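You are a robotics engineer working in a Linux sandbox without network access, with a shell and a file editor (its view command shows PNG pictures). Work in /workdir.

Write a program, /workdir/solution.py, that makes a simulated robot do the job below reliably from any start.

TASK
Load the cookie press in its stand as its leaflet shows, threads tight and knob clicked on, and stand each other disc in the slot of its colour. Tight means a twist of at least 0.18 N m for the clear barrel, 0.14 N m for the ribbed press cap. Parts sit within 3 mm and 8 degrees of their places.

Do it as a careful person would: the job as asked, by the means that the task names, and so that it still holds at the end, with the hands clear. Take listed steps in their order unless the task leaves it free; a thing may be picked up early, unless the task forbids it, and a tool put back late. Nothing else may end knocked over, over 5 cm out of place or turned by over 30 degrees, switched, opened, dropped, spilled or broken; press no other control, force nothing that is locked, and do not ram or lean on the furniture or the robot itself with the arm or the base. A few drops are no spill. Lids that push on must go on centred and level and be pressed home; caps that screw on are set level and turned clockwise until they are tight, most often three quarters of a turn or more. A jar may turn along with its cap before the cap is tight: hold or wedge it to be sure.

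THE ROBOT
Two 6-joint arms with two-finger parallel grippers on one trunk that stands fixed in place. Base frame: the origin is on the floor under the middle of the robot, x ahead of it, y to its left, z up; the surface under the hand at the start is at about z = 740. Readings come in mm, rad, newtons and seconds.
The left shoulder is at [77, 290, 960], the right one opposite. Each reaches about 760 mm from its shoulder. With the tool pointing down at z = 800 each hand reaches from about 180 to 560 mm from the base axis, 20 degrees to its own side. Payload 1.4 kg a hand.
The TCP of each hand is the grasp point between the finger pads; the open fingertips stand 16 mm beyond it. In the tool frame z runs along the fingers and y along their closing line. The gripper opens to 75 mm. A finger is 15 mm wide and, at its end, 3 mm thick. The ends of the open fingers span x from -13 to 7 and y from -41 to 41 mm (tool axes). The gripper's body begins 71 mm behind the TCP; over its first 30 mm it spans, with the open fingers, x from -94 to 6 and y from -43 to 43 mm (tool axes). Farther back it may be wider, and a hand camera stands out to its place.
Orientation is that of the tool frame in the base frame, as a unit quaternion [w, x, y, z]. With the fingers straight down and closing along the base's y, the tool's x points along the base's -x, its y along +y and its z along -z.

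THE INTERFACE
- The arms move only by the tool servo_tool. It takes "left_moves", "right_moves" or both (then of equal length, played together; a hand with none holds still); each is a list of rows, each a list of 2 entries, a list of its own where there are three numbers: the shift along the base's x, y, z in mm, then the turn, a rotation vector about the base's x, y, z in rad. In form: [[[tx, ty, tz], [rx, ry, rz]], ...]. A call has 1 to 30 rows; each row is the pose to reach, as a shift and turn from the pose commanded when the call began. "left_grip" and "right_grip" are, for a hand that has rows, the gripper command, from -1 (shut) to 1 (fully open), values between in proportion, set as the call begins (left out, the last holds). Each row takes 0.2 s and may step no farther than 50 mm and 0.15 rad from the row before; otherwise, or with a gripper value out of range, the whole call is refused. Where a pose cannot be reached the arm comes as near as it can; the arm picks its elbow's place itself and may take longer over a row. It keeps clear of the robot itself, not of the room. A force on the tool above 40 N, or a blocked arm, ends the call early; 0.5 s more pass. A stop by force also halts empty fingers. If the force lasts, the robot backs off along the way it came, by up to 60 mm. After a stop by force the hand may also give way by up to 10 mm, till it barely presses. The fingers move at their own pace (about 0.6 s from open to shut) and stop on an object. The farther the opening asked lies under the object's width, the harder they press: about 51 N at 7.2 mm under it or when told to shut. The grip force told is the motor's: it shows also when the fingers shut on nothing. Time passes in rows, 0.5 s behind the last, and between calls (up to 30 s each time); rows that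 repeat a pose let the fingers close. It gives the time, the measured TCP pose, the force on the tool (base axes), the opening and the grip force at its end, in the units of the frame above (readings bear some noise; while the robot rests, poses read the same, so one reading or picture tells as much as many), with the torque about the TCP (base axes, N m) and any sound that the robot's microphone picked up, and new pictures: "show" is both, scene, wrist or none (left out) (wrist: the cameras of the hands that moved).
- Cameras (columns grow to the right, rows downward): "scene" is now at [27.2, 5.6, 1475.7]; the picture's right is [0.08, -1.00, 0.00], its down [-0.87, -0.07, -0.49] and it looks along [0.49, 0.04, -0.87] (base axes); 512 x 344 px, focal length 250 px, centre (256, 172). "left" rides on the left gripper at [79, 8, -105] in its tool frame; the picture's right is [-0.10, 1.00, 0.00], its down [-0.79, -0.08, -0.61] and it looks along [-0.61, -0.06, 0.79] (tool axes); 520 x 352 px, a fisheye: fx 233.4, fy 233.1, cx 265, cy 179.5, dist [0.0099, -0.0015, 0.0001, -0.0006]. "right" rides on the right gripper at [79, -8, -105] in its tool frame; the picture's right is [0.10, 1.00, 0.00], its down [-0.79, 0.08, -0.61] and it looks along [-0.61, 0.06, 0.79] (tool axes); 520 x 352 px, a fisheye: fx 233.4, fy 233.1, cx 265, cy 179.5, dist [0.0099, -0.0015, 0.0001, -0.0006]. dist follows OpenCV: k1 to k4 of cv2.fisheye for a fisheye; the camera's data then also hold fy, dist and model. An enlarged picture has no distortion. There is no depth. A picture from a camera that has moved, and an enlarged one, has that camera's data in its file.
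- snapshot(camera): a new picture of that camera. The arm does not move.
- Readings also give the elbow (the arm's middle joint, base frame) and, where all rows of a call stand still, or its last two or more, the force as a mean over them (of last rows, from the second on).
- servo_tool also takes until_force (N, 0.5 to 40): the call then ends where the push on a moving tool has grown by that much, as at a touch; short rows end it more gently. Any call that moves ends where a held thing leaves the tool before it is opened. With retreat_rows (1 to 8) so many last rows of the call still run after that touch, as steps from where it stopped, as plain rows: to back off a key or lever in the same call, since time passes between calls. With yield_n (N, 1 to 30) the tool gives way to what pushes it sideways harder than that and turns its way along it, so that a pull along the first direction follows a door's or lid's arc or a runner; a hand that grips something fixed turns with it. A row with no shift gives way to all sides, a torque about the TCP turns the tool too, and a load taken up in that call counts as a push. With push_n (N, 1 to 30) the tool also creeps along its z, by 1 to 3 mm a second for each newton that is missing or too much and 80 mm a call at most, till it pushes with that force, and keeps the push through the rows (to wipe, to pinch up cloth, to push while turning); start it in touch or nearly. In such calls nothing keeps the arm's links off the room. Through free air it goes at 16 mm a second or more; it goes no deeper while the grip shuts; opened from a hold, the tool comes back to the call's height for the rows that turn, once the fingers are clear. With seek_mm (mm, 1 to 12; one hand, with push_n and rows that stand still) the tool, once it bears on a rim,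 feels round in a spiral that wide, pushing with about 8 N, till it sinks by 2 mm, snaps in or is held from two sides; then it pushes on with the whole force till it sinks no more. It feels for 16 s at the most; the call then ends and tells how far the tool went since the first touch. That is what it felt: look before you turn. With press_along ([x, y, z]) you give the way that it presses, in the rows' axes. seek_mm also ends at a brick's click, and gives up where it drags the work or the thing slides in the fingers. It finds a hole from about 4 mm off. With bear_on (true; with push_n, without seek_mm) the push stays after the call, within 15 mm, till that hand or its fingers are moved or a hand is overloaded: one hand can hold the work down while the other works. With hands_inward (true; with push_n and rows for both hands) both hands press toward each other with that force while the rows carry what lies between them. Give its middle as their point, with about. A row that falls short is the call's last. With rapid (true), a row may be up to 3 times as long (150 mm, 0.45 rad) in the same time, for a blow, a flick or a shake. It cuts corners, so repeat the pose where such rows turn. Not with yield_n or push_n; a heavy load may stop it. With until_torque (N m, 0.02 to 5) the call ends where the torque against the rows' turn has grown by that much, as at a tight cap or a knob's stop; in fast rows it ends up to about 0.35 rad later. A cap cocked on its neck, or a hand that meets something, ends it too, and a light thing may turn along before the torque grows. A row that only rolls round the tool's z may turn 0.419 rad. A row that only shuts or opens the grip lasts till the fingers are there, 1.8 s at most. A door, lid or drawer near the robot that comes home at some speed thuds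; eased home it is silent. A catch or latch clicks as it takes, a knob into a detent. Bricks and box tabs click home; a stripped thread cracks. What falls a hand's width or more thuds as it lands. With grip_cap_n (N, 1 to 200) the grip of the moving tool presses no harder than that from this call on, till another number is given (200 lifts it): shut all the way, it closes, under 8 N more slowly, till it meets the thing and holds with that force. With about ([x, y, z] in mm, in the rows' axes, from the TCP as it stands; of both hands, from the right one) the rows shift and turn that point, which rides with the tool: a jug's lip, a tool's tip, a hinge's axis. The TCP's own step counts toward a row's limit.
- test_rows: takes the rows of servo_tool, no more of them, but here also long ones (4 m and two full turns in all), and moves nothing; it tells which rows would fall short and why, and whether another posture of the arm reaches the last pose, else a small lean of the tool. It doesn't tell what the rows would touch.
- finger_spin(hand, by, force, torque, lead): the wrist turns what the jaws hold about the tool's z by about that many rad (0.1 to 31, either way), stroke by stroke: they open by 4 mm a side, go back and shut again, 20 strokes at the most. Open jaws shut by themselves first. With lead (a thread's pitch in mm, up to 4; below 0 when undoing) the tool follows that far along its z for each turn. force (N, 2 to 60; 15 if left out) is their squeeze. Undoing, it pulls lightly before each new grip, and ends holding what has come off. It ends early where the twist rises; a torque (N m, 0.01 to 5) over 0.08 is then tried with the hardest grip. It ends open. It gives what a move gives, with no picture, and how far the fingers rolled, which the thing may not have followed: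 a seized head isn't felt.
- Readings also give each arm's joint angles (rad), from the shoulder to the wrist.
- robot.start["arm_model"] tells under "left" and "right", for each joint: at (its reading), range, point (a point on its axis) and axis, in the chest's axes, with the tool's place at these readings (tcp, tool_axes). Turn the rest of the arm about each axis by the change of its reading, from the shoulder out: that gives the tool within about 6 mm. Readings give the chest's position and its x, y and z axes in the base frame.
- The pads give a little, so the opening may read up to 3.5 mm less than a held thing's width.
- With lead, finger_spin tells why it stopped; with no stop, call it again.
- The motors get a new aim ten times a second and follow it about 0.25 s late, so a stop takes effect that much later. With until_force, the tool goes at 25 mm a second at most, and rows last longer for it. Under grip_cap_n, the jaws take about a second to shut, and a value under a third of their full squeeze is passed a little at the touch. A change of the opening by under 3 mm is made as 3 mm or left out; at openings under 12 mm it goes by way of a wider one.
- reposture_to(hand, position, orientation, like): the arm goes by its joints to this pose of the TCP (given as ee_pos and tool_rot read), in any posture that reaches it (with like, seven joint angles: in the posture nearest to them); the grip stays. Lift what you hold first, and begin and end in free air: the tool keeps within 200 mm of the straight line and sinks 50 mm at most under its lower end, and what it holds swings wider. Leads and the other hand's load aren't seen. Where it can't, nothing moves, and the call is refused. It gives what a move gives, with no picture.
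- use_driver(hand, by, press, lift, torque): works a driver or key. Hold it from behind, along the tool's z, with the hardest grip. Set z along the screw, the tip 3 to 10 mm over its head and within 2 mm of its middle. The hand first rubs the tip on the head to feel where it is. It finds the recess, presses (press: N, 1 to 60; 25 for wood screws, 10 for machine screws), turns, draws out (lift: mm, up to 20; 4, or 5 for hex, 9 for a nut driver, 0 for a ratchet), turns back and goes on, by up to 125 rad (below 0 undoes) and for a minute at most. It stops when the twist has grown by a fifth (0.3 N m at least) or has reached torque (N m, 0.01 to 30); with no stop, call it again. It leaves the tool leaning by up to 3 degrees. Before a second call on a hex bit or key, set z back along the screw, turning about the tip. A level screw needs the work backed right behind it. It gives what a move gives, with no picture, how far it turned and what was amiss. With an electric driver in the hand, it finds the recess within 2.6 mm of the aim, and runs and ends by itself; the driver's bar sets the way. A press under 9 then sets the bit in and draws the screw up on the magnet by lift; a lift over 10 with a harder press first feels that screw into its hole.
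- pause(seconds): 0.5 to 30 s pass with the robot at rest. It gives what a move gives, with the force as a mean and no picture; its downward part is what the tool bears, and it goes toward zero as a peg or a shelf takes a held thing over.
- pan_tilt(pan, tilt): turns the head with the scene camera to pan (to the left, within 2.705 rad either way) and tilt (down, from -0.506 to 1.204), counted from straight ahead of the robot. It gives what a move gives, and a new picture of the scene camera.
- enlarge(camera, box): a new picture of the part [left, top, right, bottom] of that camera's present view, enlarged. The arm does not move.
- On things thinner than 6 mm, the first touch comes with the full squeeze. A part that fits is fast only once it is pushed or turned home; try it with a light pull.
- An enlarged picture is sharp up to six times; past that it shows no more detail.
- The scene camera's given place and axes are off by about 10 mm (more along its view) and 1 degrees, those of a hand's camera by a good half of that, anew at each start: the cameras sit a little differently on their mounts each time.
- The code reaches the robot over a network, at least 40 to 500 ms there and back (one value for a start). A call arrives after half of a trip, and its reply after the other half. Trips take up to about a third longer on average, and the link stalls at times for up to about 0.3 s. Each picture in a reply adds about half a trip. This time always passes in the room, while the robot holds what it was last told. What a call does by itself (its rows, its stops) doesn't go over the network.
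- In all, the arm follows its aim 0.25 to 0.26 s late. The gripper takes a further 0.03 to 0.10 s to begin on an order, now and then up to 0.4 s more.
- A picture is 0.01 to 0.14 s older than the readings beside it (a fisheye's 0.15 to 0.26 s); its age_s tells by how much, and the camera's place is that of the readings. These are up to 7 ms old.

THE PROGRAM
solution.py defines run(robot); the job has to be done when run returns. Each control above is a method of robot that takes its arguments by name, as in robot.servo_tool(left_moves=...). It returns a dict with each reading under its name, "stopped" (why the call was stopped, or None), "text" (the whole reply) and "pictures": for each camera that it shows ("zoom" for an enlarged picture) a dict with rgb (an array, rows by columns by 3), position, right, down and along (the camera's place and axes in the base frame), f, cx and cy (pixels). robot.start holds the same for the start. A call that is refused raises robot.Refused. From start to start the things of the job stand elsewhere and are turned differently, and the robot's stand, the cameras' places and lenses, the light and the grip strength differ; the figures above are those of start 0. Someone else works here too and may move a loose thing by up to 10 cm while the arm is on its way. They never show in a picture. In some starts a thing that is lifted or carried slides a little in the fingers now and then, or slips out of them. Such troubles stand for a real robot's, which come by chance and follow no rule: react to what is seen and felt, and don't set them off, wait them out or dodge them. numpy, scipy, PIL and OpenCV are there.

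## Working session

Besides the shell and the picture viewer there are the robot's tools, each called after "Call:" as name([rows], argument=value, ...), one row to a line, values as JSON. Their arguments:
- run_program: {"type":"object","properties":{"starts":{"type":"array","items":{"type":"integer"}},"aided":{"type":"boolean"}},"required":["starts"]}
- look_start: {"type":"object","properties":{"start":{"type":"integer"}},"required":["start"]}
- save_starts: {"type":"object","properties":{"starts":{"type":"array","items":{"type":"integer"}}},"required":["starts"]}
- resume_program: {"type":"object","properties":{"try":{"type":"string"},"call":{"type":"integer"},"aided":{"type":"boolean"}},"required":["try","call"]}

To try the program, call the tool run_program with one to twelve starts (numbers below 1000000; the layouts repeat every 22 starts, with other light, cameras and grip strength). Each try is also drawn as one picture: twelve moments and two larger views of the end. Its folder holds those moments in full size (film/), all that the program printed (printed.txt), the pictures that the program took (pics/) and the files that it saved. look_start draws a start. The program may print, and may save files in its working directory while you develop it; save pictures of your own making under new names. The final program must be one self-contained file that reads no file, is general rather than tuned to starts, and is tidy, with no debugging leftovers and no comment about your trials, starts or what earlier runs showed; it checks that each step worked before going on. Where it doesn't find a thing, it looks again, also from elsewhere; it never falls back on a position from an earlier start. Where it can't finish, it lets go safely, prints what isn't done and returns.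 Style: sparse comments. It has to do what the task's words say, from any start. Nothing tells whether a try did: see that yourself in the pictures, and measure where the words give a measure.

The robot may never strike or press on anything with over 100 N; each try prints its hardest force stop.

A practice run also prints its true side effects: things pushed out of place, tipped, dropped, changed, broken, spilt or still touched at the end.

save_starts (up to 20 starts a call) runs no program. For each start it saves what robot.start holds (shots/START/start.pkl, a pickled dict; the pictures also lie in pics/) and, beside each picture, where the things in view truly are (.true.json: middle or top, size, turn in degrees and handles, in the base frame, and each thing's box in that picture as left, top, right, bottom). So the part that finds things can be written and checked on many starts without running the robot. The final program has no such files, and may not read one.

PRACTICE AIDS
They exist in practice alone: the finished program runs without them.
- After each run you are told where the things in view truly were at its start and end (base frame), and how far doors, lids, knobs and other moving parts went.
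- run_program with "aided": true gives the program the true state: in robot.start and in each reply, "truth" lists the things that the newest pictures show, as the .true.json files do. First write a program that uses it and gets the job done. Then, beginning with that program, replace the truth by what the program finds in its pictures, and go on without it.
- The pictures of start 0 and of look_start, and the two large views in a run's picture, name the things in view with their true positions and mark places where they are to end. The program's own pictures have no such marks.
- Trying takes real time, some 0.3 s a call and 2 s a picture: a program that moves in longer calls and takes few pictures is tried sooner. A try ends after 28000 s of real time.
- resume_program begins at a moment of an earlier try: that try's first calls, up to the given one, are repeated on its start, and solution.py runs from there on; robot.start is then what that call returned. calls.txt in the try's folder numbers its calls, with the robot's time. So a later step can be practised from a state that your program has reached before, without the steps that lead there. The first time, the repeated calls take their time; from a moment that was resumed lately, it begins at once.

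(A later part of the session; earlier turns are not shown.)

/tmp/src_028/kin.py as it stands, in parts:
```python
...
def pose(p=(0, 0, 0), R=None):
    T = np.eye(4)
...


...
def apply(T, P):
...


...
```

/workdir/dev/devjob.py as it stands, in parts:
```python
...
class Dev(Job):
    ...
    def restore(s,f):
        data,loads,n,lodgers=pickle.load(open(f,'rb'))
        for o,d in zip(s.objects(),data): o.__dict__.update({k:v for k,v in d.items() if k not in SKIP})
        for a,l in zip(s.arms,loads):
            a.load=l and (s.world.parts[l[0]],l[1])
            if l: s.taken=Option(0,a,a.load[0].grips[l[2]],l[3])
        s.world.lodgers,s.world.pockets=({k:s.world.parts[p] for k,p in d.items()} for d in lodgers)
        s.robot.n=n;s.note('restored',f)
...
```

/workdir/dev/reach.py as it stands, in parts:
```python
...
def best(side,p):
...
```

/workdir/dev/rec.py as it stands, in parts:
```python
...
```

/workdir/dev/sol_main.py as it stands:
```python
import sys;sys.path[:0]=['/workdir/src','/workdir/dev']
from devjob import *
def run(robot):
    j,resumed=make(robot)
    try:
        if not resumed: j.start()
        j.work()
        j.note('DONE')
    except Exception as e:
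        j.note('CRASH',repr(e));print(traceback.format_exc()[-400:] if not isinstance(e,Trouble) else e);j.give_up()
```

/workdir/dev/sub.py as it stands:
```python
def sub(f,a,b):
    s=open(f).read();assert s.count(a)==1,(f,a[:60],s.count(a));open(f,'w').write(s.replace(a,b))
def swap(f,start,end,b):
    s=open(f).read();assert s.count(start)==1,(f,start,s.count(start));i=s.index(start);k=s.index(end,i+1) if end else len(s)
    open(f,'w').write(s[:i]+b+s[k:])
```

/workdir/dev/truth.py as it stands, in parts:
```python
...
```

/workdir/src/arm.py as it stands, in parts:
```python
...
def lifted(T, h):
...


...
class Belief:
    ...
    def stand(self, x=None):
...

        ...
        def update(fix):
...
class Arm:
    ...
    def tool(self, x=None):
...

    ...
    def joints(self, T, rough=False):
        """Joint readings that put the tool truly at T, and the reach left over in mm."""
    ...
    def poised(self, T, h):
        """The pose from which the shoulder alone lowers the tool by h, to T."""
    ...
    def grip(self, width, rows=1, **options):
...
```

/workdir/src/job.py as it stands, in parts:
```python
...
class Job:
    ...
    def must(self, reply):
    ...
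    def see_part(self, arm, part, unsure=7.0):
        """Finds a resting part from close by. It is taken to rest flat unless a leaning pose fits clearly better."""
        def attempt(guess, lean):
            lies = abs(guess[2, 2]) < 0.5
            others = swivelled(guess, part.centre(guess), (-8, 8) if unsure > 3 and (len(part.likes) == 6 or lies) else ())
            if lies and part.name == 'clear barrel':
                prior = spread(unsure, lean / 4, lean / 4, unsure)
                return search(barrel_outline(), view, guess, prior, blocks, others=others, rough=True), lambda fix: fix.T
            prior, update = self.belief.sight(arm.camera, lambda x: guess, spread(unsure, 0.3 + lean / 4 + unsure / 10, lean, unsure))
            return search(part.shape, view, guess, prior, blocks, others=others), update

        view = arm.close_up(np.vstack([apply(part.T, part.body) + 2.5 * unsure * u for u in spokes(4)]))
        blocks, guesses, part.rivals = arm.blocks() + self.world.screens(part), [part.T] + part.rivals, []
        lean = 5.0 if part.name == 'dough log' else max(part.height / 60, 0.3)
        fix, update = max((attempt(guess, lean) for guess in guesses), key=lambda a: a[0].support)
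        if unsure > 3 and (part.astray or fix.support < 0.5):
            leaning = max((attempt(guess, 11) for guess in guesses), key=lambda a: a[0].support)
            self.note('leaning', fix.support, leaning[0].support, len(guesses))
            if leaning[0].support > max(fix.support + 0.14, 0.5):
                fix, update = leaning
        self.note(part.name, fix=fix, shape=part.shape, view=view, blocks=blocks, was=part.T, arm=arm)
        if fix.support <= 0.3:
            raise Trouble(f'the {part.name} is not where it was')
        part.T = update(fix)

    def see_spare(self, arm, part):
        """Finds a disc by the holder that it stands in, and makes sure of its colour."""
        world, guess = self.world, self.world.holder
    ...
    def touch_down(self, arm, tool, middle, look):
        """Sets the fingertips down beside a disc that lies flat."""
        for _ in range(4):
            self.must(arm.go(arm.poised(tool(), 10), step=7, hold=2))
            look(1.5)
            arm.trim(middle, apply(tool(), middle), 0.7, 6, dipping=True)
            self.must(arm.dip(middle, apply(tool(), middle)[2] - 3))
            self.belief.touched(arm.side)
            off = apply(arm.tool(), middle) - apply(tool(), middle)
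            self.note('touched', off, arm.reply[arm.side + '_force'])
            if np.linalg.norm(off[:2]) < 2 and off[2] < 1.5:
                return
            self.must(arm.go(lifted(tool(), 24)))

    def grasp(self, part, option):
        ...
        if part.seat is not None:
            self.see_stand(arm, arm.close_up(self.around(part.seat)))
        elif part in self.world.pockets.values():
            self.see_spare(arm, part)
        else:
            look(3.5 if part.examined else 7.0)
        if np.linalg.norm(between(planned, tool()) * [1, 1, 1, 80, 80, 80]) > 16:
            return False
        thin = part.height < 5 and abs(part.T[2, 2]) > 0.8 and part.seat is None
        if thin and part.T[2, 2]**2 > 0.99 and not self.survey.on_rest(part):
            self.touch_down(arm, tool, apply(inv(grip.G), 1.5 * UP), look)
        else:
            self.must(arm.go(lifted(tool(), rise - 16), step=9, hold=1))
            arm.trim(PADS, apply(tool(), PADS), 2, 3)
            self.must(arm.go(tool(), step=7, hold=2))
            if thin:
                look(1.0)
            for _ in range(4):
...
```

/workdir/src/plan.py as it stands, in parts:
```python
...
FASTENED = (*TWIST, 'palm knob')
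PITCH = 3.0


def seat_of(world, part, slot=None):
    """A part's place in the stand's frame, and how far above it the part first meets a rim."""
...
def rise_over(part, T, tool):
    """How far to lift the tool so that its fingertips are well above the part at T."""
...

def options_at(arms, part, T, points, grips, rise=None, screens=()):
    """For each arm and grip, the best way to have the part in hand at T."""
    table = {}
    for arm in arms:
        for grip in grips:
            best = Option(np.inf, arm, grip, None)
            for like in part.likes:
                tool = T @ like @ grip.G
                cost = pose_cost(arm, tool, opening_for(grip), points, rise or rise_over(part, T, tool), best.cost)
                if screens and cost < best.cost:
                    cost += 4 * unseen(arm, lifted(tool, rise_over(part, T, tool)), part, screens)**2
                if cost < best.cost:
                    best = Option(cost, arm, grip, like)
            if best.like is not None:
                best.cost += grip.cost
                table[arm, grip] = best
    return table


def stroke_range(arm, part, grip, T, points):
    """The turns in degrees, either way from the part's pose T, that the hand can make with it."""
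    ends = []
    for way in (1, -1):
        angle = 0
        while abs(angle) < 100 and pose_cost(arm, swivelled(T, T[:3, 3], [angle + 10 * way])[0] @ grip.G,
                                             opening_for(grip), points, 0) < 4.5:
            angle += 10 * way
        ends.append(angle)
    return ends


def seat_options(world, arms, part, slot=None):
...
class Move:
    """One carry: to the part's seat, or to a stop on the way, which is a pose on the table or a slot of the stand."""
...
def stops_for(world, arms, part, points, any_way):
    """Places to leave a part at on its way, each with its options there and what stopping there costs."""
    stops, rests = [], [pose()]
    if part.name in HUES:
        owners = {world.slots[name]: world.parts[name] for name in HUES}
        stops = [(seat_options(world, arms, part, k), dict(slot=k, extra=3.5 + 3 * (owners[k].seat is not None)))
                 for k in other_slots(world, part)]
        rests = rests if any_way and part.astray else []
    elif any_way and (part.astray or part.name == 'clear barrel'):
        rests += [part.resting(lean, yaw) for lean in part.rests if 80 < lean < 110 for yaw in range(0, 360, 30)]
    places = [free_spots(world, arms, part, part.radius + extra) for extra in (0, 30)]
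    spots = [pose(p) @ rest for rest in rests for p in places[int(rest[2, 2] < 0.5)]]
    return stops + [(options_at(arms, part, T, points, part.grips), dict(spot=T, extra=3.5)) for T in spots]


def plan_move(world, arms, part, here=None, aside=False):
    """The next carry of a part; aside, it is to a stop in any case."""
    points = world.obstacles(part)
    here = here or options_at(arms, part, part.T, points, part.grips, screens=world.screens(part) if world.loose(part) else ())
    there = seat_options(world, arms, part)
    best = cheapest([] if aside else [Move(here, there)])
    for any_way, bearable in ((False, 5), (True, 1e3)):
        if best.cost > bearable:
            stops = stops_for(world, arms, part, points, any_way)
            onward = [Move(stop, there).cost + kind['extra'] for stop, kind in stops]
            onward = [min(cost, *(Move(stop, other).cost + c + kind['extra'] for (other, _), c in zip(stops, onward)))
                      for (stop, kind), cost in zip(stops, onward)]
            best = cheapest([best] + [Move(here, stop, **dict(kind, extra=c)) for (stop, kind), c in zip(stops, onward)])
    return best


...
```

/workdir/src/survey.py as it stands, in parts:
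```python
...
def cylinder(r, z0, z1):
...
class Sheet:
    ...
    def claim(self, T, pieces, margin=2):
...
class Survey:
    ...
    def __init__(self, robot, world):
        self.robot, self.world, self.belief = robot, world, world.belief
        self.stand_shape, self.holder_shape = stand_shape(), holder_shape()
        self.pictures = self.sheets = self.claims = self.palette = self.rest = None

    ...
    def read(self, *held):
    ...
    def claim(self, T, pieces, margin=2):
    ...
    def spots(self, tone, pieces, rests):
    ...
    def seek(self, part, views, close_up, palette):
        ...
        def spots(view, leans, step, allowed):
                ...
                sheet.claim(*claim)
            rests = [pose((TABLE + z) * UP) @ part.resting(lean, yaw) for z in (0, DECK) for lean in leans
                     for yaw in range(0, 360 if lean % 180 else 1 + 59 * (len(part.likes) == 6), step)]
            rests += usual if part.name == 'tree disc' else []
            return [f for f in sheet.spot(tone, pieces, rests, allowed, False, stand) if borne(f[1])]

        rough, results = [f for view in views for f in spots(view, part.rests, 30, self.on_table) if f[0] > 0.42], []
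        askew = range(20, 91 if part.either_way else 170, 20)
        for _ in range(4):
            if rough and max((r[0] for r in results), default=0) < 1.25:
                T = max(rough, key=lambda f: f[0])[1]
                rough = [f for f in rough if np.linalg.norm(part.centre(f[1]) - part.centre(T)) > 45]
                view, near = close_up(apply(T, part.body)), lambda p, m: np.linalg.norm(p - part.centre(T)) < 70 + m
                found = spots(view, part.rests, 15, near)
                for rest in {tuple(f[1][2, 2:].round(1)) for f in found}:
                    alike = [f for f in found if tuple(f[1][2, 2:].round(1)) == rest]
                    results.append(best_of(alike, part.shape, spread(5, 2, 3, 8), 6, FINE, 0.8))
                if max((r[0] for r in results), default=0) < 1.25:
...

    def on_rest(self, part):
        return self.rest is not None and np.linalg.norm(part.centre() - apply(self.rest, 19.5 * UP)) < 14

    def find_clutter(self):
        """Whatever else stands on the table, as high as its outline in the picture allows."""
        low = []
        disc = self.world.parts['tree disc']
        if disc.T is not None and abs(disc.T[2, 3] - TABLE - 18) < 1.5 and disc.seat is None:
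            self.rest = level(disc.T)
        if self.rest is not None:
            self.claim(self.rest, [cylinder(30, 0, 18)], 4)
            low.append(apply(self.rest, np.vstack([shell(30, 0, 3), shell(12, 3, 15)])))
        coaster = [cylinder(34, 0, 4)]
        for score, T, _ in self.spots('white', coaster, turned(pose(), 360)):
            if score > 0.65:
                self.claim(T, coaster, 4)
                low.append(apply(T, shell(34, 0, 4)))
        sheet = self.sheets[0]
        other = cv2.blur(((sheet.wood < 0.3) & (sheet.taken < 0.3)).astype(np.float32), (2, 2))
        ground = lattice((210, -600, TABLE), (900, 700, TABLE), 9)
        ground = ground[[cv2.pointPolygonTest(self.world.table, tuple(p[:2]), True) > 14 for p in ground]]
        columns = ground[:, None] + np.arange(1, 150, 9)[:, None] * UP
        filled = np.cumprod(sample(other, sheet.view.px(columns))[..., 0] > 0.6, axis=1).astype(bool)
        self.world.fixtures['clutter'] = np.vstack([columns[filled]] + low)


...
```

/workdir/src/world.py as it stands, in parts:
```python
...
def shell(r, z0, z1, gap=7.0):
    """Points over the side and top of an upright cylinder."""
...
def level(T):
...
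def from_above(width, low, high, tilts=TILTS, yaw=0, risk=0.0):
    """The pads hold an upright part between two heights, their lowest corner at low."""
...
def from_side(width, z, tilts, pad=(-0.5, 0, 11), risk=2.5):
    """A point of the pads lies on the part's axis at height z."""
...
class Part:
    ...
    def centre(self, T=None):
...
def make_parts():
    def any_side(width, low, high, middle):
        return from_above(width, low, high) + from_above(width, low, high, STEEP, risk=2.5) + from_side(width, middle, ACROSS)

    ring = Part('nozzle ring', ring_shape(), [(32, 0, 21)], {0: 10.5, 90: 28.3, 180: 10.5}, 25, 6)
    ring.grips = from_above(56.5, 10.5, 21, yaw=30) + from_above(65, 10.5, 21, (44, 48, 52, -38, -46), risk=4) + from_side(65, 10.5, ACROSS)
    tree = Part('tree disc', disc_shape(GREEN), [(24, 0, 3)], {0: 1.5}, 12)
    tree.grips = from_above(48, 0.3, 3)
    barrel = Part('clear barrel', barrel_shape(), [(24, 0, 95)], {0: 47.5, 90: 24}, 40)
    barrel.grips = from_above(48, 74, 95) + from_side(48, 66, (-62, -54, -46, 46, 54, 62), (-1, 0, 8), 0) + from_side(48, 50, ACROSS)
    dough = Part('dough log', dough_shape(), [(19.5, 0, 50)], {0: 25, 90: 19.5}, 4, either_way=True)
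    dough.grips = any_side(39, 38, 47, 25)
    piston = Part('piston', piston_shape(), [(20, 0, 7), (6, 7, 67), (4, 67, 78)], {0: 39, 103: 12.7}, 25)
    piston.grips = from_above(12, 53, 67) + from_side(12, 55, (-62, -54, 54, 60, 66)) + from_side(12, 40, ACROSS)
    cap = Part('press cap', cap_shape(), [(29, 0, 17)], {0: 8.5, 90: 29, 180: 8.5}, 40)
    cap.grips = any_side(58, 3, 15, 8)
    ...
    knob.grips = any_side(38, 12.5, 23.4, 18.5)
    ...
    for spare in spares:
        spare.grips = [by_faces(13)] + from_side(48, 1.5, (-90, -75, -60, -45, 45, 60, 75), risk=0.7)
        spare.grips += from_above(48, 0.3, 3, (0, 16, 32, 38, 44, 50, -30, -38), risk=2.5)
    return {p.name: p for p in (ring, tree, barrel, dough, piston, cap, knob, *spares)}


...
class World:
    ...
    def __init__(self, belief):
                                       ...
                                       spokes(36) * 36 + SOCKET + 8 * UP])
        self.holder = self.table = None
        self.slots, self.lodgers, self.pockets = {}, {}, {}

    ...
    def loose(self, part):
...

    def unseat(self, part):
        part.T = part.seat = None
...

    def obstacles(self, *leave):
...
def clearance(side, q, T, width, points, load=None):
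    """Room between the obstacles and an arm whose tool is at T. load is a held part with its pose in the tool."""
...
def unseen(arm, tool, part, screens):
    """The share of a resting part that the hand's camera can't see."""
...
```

```bash
cd /workdir && . dev/env && python3 - <<'E'
from sub import *
W,S,P,J,A=('src/%s.py'%n for n in('world','survey','plan','job','arm'))
sub(P,"rise=None, screens=()):","rise=None, drawback=lambda arm, tool: 0):")
sub(P,"""                if screens and cost < best.cost:
                    cost += 4 * unseen(arm, lifted(tool, rise_over(part, T, tool)), part, screens)**2
""","""                if cost < best.cost:
                    cost += drawback(arm, tool)
""")
sub(P,"here = here or options_at(arms, part, part.T, points, part.grips, screens=world.screens(part) if world.loose(part) else ())","here = here or take_options(world, arms, part, points)")
sub(P,"def stroke_range(",'''def take_options(world, arms, part, points):
    def drawback(arm, tool):
        if apply(tool, TIPS)[:, 2].min() < apply(part.T, part.body)[:, 2].min() - 2 and not world.on_rest(part):
            return np.inf
        return 4 * unseen(arm, lifted(tool, rise_over(part, part.T, tool)), part, screens)**2 if world.loose(part) else 0

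    screens = world.screens(part)
    return options_at(arms, part, part.T, points, part.grips, drawback=drawback)


def stroke_range(''')
sub(P,"PITCH = 3.0\n","PITCH = 3.0\nTIPS = box((-6, 5), (-20, 20), (15.6,))\n")
sub(P,"""    spots = [pose(p) @ rest for rest in rests for p in places[int(rest[2, 2] < 0.5)]]
""","""    spots = [pose(p) @ rest for rest in rests for p in places[int(rest[2, 2] < 0.5)]]
    if part.name in HUES and part.astray and world.rest is not None and not any(map(world.on_rest, world.parts.values())):
        spots.append(lifted(world.rest, 18))
""")
swap(S,"    def on_rest(self, part):","    def find_clutter","")
sub(S,"self.pictures = self.sheets = self.claims = self.palette = self.rest = None","self.pictures = self.sheets = self.claims = self.palette = None")
sub(S,"""        low = []
        disc = self.world.parts['tree disc']
        if disc.T is not None and abs(disc.T[2, 3] - TABLE - 18) < 1.5 and disc.seat is None:
            self.rest = level(disc.T)
        if self.rest is not None:
            self.claim(self.rest, [cylinder(30, 0, 18)], 4)
            low.append(apply(self.rest, np.vstack([shell(30, 0, 3), shell(12, 3, 15)])))
""","""        low = []
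        self.world.track_rest()
        if self.world.rest is not None:
            self.claim(self.world.rest, [cylinder(30, 0, 18)], 4)
            low.append(apply(self.world.rest, np.vstack([shell(30, 0, 3), shell(12, 3, 15)])))
""")
sub(W,"self.holder = self.table = None","self.holder = self.table = self.rest = None")
sub(W,"    def unseat(self, part):",'''    def track_rest(self):
        """The disc rest is known by the tree disc that lies on it."""
        disc = self.parts['tree disc']
        if disc.T is not None and disc.seat is None and abs(disc.T[2, 3] - TABLE - 18) < (1.5 if disc.astray else 5):
            self.rest = level(disc.T)

    def on_rest(self, part):
        return self.rest is not None and part.T is not None and np.linalg.norm(part.centre() - apply(self.rest, 19.5 * UP)) < 14

    def unseat(self, part):''')
sub(W,"from_side(48, 1.5, (-90, -75, -60, -45, 45, 60, 75), risk=0.7)","from_side(48, 1.5, (-90, -75, -60, -45, -38, 38, 45, 60, 75), risk=0.7)")
sub(W,"from_above(48, 0.3, 3, (0, 16, 32, 38, 44, 50, -30, -38), risk=2.5)","from_above(48, 0.3, 3, (0, 16, 32, 38, 44), risk=1.5)")
sub(J,"""        part.T = update(fix)

    def see_spare""","""        part.T = update(fix)
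        self.world.track_rest()

    def see_spare""")
sub(J,"thin = part.height < 5 and abs(part.T[2, 2]) > 0.8 and part.seat is None","thin = part.height < 5 and grip.kind == 'above' and part.seat is None")
sub(J,"not self.survey.on_rest(part)","not self.world.on_rest(part)")
sub(J,"""        for _ in range(4):
            self.must(arm.go(arm.poised(tool(), 10), step=7, hold=2))""","""        for again in range(4):
            if again:
                self.must(arm.go(lifted(tool(), 24)))
            self.must(arm.go(arm.poised(tool(), 10), step=7, hold=2))""")
sub(J,"""            if np.linalg.norm(off[:2]) < 2 and off[2] < 1.5:
                return
            self.must(arm.go(lifted(tool(), 24)))
""","""            if np.linalg.norm(off[:2]) < 2 + 0.5 * again and off[2] < 1.5 + 0.3 * again:
                return
""")
sub('dev/devjob.py',"        for a,l in zip(s.arms,loads):","        if getattr(s.survey,'rest',None) is not None and s.world.rest is None: s.world.rest=s.survey.rest\n        for a,l in zip(s.arms,loads):")
E
python3 dev/t_seek2.py 027_start73:365 027_start72:371 027_start69:118 027_start75:361 027_start67:557 2>&1 | grep plan
```

```text
     plan 3s ('left', 'above', 16, np.float64(7.4), np.float64(1.7), np.float64(21.5), True)
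     plan 2s ('right', 'above', 38, np.float64(4.7), np.float64(4.0), np.float64(8.7), False)
     plan 3s ('left', 'above', 32, np.float64(5.3), np.float64(2.2), np.float64(20.7), True)
     plan 8s None
     plan 2s ('right', 'above', 38, np.float64(7.2), np.float64(2.5), np.float64(27.9), True)
```

Call:
resume_program(try="027_start67", call=557, aided=true)

```text
start 67: the program ran to its end; ended at 1044 s after 49 calls; force stops 0; side effects: none; picture: runs/033_start67/film.png
truly, at the start (base frame, mm): slate press stand middle [618.0, 102.0, 755.0], turned -101.0 degrees; nozzle ring middle [450.0, -41.0, 750.0], turned -143.0 degrees; tree disc middle [493.0, 98.0, 759.0], turned -77.0 degrees; chilled dough log middle [440.0, -289.0, 765.0], turned -23.0 degrees; press piston middle [525.0, -321.0, 779.0], turned -174.0 degrees; star disc middle [561.0, -223.0, 769.0], turned -3.0 degrees; fish disc middle [559.0, -259.0, 769.0], turned -3.0 degrees; shell disc middle [563.0, -187.0, 769.0], turned -3.0 degrees; clear barrel middle [392.0, 191.0, 764.0], turned -120.0 degrees; ribbed press cap middle [708.0, -199.0, 748.0], turned 1.0 degrees; black palm knob middle [567.0, -389.0, 754.0], turned -61.0 degrees; disc rest middle [493.0, 98.0, 749.0], turned 103.0 degrees; dough coaster middle [475.0, -435.0, 742.0], turned 90.0 degrees; purple lead middle [465.0, 320.0, 742.0]; purple round plug middle [563.0, 294.0, 746.0], turned -90.0 degrees; purple flat plug middle [562.0, 346.0, 745.0], turned -90.0 degrees
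truly, at the end (base frame, mm): slate press stand middle [618.0, 102.0, 755.0], turned -101.0 degrees; nozzle ring middle [634.0, 186.0, 772.0], turned -102.0 degrees; chilled dough log middle [634.0, 187.0, 797.0], turned 40.0 degrees; press piston middle [635.0, 186.0, 861.0], turned -114.0 degrees; star disc middle [616.0, 98.0, 772.0], turned -10.0 degrees; heart disc middle [610.0, 63.0, 772.0], turned -11.0 degrees; fish disc middle [605.0, 29.0, 772.0], turned -11.0 degrees; shell disc middle [598.0, -6.0, 772.0], turned 169.0 degrees; clear barrel middle [634.0, 186.0, 819.0], turned 97.0 degrees; ribbed press cap middle [634.0, 186.0, 864.0], turned 22.0 degrees; black palm knob middle [635.0, 186.0, 902.0], turned 20.0 degrees; blue lead middle [465.0, 436.0, 742.0]; dough coaster middle [475.0, -435.0, 742.0], turned 90.0 degrees
```

```bash
cd /workdir && for d in runs/033_*; do echo $d; grep -v "stand sup\|== save" $d/notes.txt | cut -c1-150 | head -50; done
```

```text
runs/033_start67
557   965 restored /workdir/runs/031_start67/state_557_965.1.pkl
557   965 plan shell disc right above 38 7.18 2.45 None [[0.0, 501.2], [0.0, 96.2], [1.0, 758.0]]
559   974 leaning 0.95 0.96 1
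559   974 shell disc sup 0.95/74 [-2.0 0.7 -0.4|0.2 0.0 -0.0]
561   976 shell disc sup 0.97/72 [0.0 0.4 0.6|0.1 -0.1 0.0]
567   982 touched [-0.8, 0.1, -0.2] [-3.2, -0.8, 5.4]
567   982 at grasp [-0.7 -0.0 -0.2|0.4 0.2 0.5]
568   985 gripped 46.50 13.60 [1.7 0.8 -0.5|0.5 -0.1 0.5]
571   988 held shell disc sup 0.98/62 [0.1 0.1 -1.0|-0.0 0.4 0.0]
573   991 set down [-0.0 1.2 0.2|0.8 -0.2 0.8]
576   994 plan shell disc right side -38 11.85 4.01 None None
578  1001 leaning 1.00 1.00 1
578  1001 shell disc sup 1.00/96 [0.2 1.1 -0.5|0.0 0.0 0.0]
590  1017 at grasp [0.8 -0.9 -3.5|-0.1 0.1 0.0]
591  1019 gripped 46.80 13.80 [1.0 -1.7 -3.8|-0.3 0.2 0.0]
594  1025 slid 0 8 54
594  1025 held shell disc sup 0.66/54 [0.1 -1.2 -2.6|0.1 -0.0 -0.1]
596  1027 held shell disc sup 0.68/55 [0.0 -0.0 -0.0|-0.0 0.0 -0.0]
598  1030 poised [-0.5 -0.5 -2.5|0.7 0.0 0.3]
599  1031 dipped [-1.5 -0.0 -13.9|0.7 0.6 0.4] [-7.0, -2.3, 3.0]
600  1032 down [-1.1 0.5 -0.1|0.9 0.2 0.4] [-0.9, -1.0, 1.1] ['stops so far: 1']
601  1034 pressed [-1.2 -0.6 0.0|0.1 0.4 0.4] [-6.2, -2.2, 1.8] ['stops so far: 1']
605  1038 seated shell disc sup 0.71/44 [1.1 0.2 -0.2|-0.1 0.0 0.4]
606  1044 DONE
```

```bash
cd /workdir && . dev/env && cat >> dev/t_seek2.py <<'E'
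                if os.environ.get('V'):
                    pts=W.obstacles(p);sh=lambda T:[(a.side[0],g.kind,g.tilt,round(float(o.cost),1)) for (a,g),o in T.items()]
                    print('at',p.centre().round(),'stand',W.belief.stand()[:2,3].round(),'rest',W.rest[:2,3].round(),{k:q.name for k,q in W.lodgers.items()})
                    print('here',sh(take_options(W,j.arms,p,pts)));print('there',sh(seat_options(W,j.arms,p)))
                    for st,kind in stops_for(W,j.arms,p,pts,True): print(kind.get('slot'),None if 'spot' not in kind else kind['spot'][:3,3].round(),sh(st))
E
V=1 python3 dev/t_seek2.py 027_start75:361 2>&1 | cut -c1-420
```

```text
027_start75:361 2s
   star d z741 t180 [ 0 -5  0] 1.59:t0,z741 1.56:t90,z764
     plan 8s None
at [667. -93. 742.] stand [ 457.   51.] rest [ 430.  315.] {}
here [('r', 'above', 38, 5.2), ('r', 'above', 44, 3.3)]
there [('l', 'faces', 0, 0.0), ('l', 'side', -90, 6.0), ('l', 'side', -60, 2.7), ('l', 'side', 60, 2.5), ('l', 'side', 75, 2.1), ('r', 'faces', 0, 5.0)]
1 None [('l', 'faces', 0, 0.0), ('l', 'side', -90, 2.6), ('l', 'side', -75, 1.7), ('l', 'side', -60, 3.5), ('l', 'side', 45, 9.0), ('l', 'side', 60, 3.5), ('l', 'side', 75, 1.8)]
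2 None [('l', 'faces', 0, 0.0), ('l', 'side', -90, 1.3), ('l', 'side', -75, 2.1), ('l', 'side', -60, 5.0), ('l', 'side', 60, 5.1), ('l', 'side', 75, 1.9)]
3 None [('l', 'faces', 0, 0.0), ('l', 'side', -90, 1.3), ('l', 'side', -75, 1.4), ('l', 'side', -60, 4.0), ('l', 'side', 60, 4.8), ('l', 'side', 75, 1.6)]
None [ 380.  140.  740.] [('l', 'above', 0, 1.5), ('l', 'above', 16, 1.7), ('l', 'above', 32, 2.1), ('l', 'above', 38, 2.4), ('l', 'above', 44, 2.7), ('r', 'above', 0, 6.2), ('r', 'above', 16, 4.0), ('r', 'above', 32, 2.1), ('r', 'above', 38, 2.4), ('r', 'above', 44, 2.7)]
None [ 380. -160.  740.] [('l', 'above', 32, 2.1), ('l', 'above', 38, 2.4), ('l', 'above', 44, 2.7), ('r', 'above', 0, 1.5), ('r', 'above', 16, 1.7), ('r', 'above', 32, 2.1), ('r', 'above', 38, 2.4), ('r', 'above', 44, 2.7)]
None [ 420.  200.  740.] [('l', 'above', 0, 1.5), ('l', 'above', 16, 1.7), ('l', 'above', 32, 2.1), ('l', 'above', 38, 2.4), ('l', 'above', 44, 2.7), ('r', 'above', 32, 4.8), ('r', 'above', 38, 2.8), ('r', 'above', 44, 2.7)]
None [ 460. -180.  740.] [('l', 'above', 32, 7.4), ('l', 'above', 38, 3.7), ('l', 'above', 44, 2.8), ('r', 'above', 0, 1.5), ('r', 'above', 16, 1.7), ('r', 'above', 32, 2.1), ('r', 'above', 38, 2.4), ('r', 'above', 44, 2.7)]
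None [ 430.  315.  758.] [('l', 'side', -45, 6.7), ('l', 'side', -38, 2.4), ('l', 'side', 38, 2.5), ('l', 'side', 45, 2.9), ('l', 'above', 0, 1.5), ('l', 'above', 16, 1.7), ('l', 'above', 32, 2.1), ('l', 'above', 38, 2.4), ('l', 'above', 44, 2.7)]
```

```bash
cd /workdir && . dev/env && cat > /tmp/t.py <<'E'
import sys;sys.argv=['x','027_start75:361']
exec(open('/workdir/dev/t_seek2.py').read())
p=W.parts['star disc'];pts=W.obstacles(p)
for k in (3,):
  T=lifted(W.belief.stand()@seat_of(W,p,k)[0],11)
  for a in j.arms[:1]:
    for g in p.grips:
        if g.kind=='side' and abs(g.tilt) in(45,60):
            out=[]
            for like in p.likes:
                t=T@like@g.G
                if abs(t[2,1])<.01 and t[2,2]<0:
                    q,sp=a.joints(t,rough=True);out.append((q.round(2).tolist(),round(sp),round(float(clearance(a.side,q,t,67,pts)),1)))
            print(k,a.side,g.tilt,out)
print(W.belief.stand().round(2))
E
python3 /tmp/t.py | tail -9; sed -n 40,90p src/kin.py
```

```text
     plan 8s None
3 left -60 [([-0.23, 1.35, -1.14, 0.05, -0.49, -2.02], 2, 10.7), ([-0.42, 0.93, -0.33, -0.72, 0.49, 1.33], 63, 10.4)]
3 left -45 [([-0.15, 1.4, -1.15, 0.21, -0.69, -2.2], -29, 11.8), ([-0.51, 0.92, -0.24, -0.81, 0.75, 1.4], 74, 2.4)]
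3 left 45 [([-0.05, 1.52, -1.15, 0.15, -0.65, 0.83], -60, 13.0), ([-0.64, 1.09, -0.3, -0.77, 0.76, -1.54], 67, -30.3)]
3 left 60 [([-0.09, 1.44, -1.15, 0.01, -0.47, 0.98], -30, 14.7), ([-0.58, 1.0, -0.29, -0.73, 0.5, -1.62], 68, 3.4)]
[[  0.61  -0.79   0.   457.16]
 [  0.79   0.61   0.    50.78]
 [ -0.     0.     1.   740.74]
 [  0.     0.     0.     1.  ]]


def rz(a):
    c, s = np.cos(a), np.sin(a)
    return np.array([[c, -s, 0], [s, c, 0], [0, 0, 1]])


def hand(yaw, tilt):
    return rz(np.radians(yaw)) @ ry(-np.radians(tilt)) @ DOWN


UPPER, FORE, WRIST = 264.0, np.hypot(245, 60), 74.0
BEND = np.arctan2(60, 245)
TCP = np.array([44.0, 0.0, 166.3])
SH = {'left': np.array([60., 300, 960]), 'right': np.array([60., -300, 960])}


def fk(side, q):
    """q: swing, shoulder, elbow, pitch, yaw, roll; all zero with upper arm upright, forearm level, tool down."""
    R = rz(q[0])
    p = SH[side] + R @ [20, 0, 0]
    pts, axes = [SH[side], p], [UP, R[:, 1]]
    for a, link in zip(q[1:4], ([0, 0, UPPER], [245, 0, 60], [0, 0, -WRIST])):
        R = R @ ry(a)
        p = p + R @ link
        pts.append(p)
        axes.append(R[:, 1])
    axes[4] = R[:, 0]
    R = R @ rx(q[4])
    pts.append(p)
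    axes.append(R[:, 2])
    R = R @ rz(q[5]) @ DOWN
    return pose(p + R @ TCP, R), np.array(pts), np.array(axes)


def ik(side, T, slack=0.0):
    """Joint angles for a pose, drawn in to keep some slack in the elbow, and the reach left over in mm."""
    R = T[:3, :3]
    w = T[:3, 3] - R @ TCP - SH[side]
    q0 = np.arctan2(w[1], w[0])
    M = rz(-q0) @ R @ DOWN
    q4 = -np.arcsin(np.clip(M[1, 2], -1, 1))
    pitch = np.arctan2(M[0, 2], M[2, 2])
    q5 = np.arctan2(M[1, 0], M[1, 1])
    r = np.hypot(w[0], w[1]) - 20 + WRIST * np.sin(pitch)
    h = w[2] + WRIST * np.cos(pitch)
    d = min(np.hypot(r, h), UPPER + FORE - slack)
    inner = np.arccos(np.clip((UPPER**2 + FORE**2 - d * d) / (2 * UPPER * FORE), -1, 1))
    q1 = np.arctan2(r, h) - np.arccos(np.clip((UPPER**2 + d * d - FORE**2) / (2 * UPPER * d), -1, 1))
    q2 = np.pi / 2 + BEND - inner
    return np.array([q0, q1, q2, pitch - q1 - q2, q4, q5]), UPPER + FORE - np.hypot(r, h)
```

```bash
cd /workdir && . dev/env && python3 - <<'E'
from sub import *
W,S,P,J,A=('src/%s.py'%n for n in('world','survey','plan','job','arm'))
sub(P,"""            onward = [min(cost, *(Move(stop, other).cost + c + kind['extra'] for (other, _), c in zip(stops, onward)))
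                      for (stop, kind), cost in zip(stops, onward)]
""","""            hops = np.array([[Move(stop, other).cost + kind['extra'] for other, _ in stops] for stop, kind in stops])
            for _ in stops[:3]:
                onward = np.minimum(onward, (hops + onward).min(1))
""")
sub(W,"(-90, -75, -60, -45, -38, 38, 45, 60, 75)","(-90, -75, -60, -52, -45, -38, 38, 45, 52, 60, 75)")
E
python3 dev/t_seek2.py 027_start75:361 027_start69:118 2>&1 | grep plan; cp dev/sol_main.py solution.py; awk '{t=$2+0; if (t-p>9) print; p=t}' runs/028_start45/calls.txt | tr '\n' ';'; grep -c pan_tilt runs/028_start45/calls.txt;  grep "pan_tilt\|reposture" runs/028_start45/calls.txt | awk '{printf "%s:%s:%s ", $1,$2,substr($4,1,3)}'
```

```text
     plan 9s ('right', 'above', 44, np.float64(3.3), np.float64(2.7), np.float64(22.7), True)
     plan 3s ('left', 'above', 32, np.float64(5.3), np.float64(2.2), np.float64(20.7), True)
204 292.0 s servo_tool;290 502.5 s servo_tool;478 830.0 s servo_tool;505 889.4 s servo_tool;659 1163.7 s servo_tool;707 1243.8 s servo_tool;5
2:1.1:rep 5:5.3:rep 7:9.3:pan 125:174.5:pan 197:271.4:pan 287:483.1:pan 373:656.7:rep 488:844.5:rep 502:876.9:pan 583:1038.0:rep 
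```

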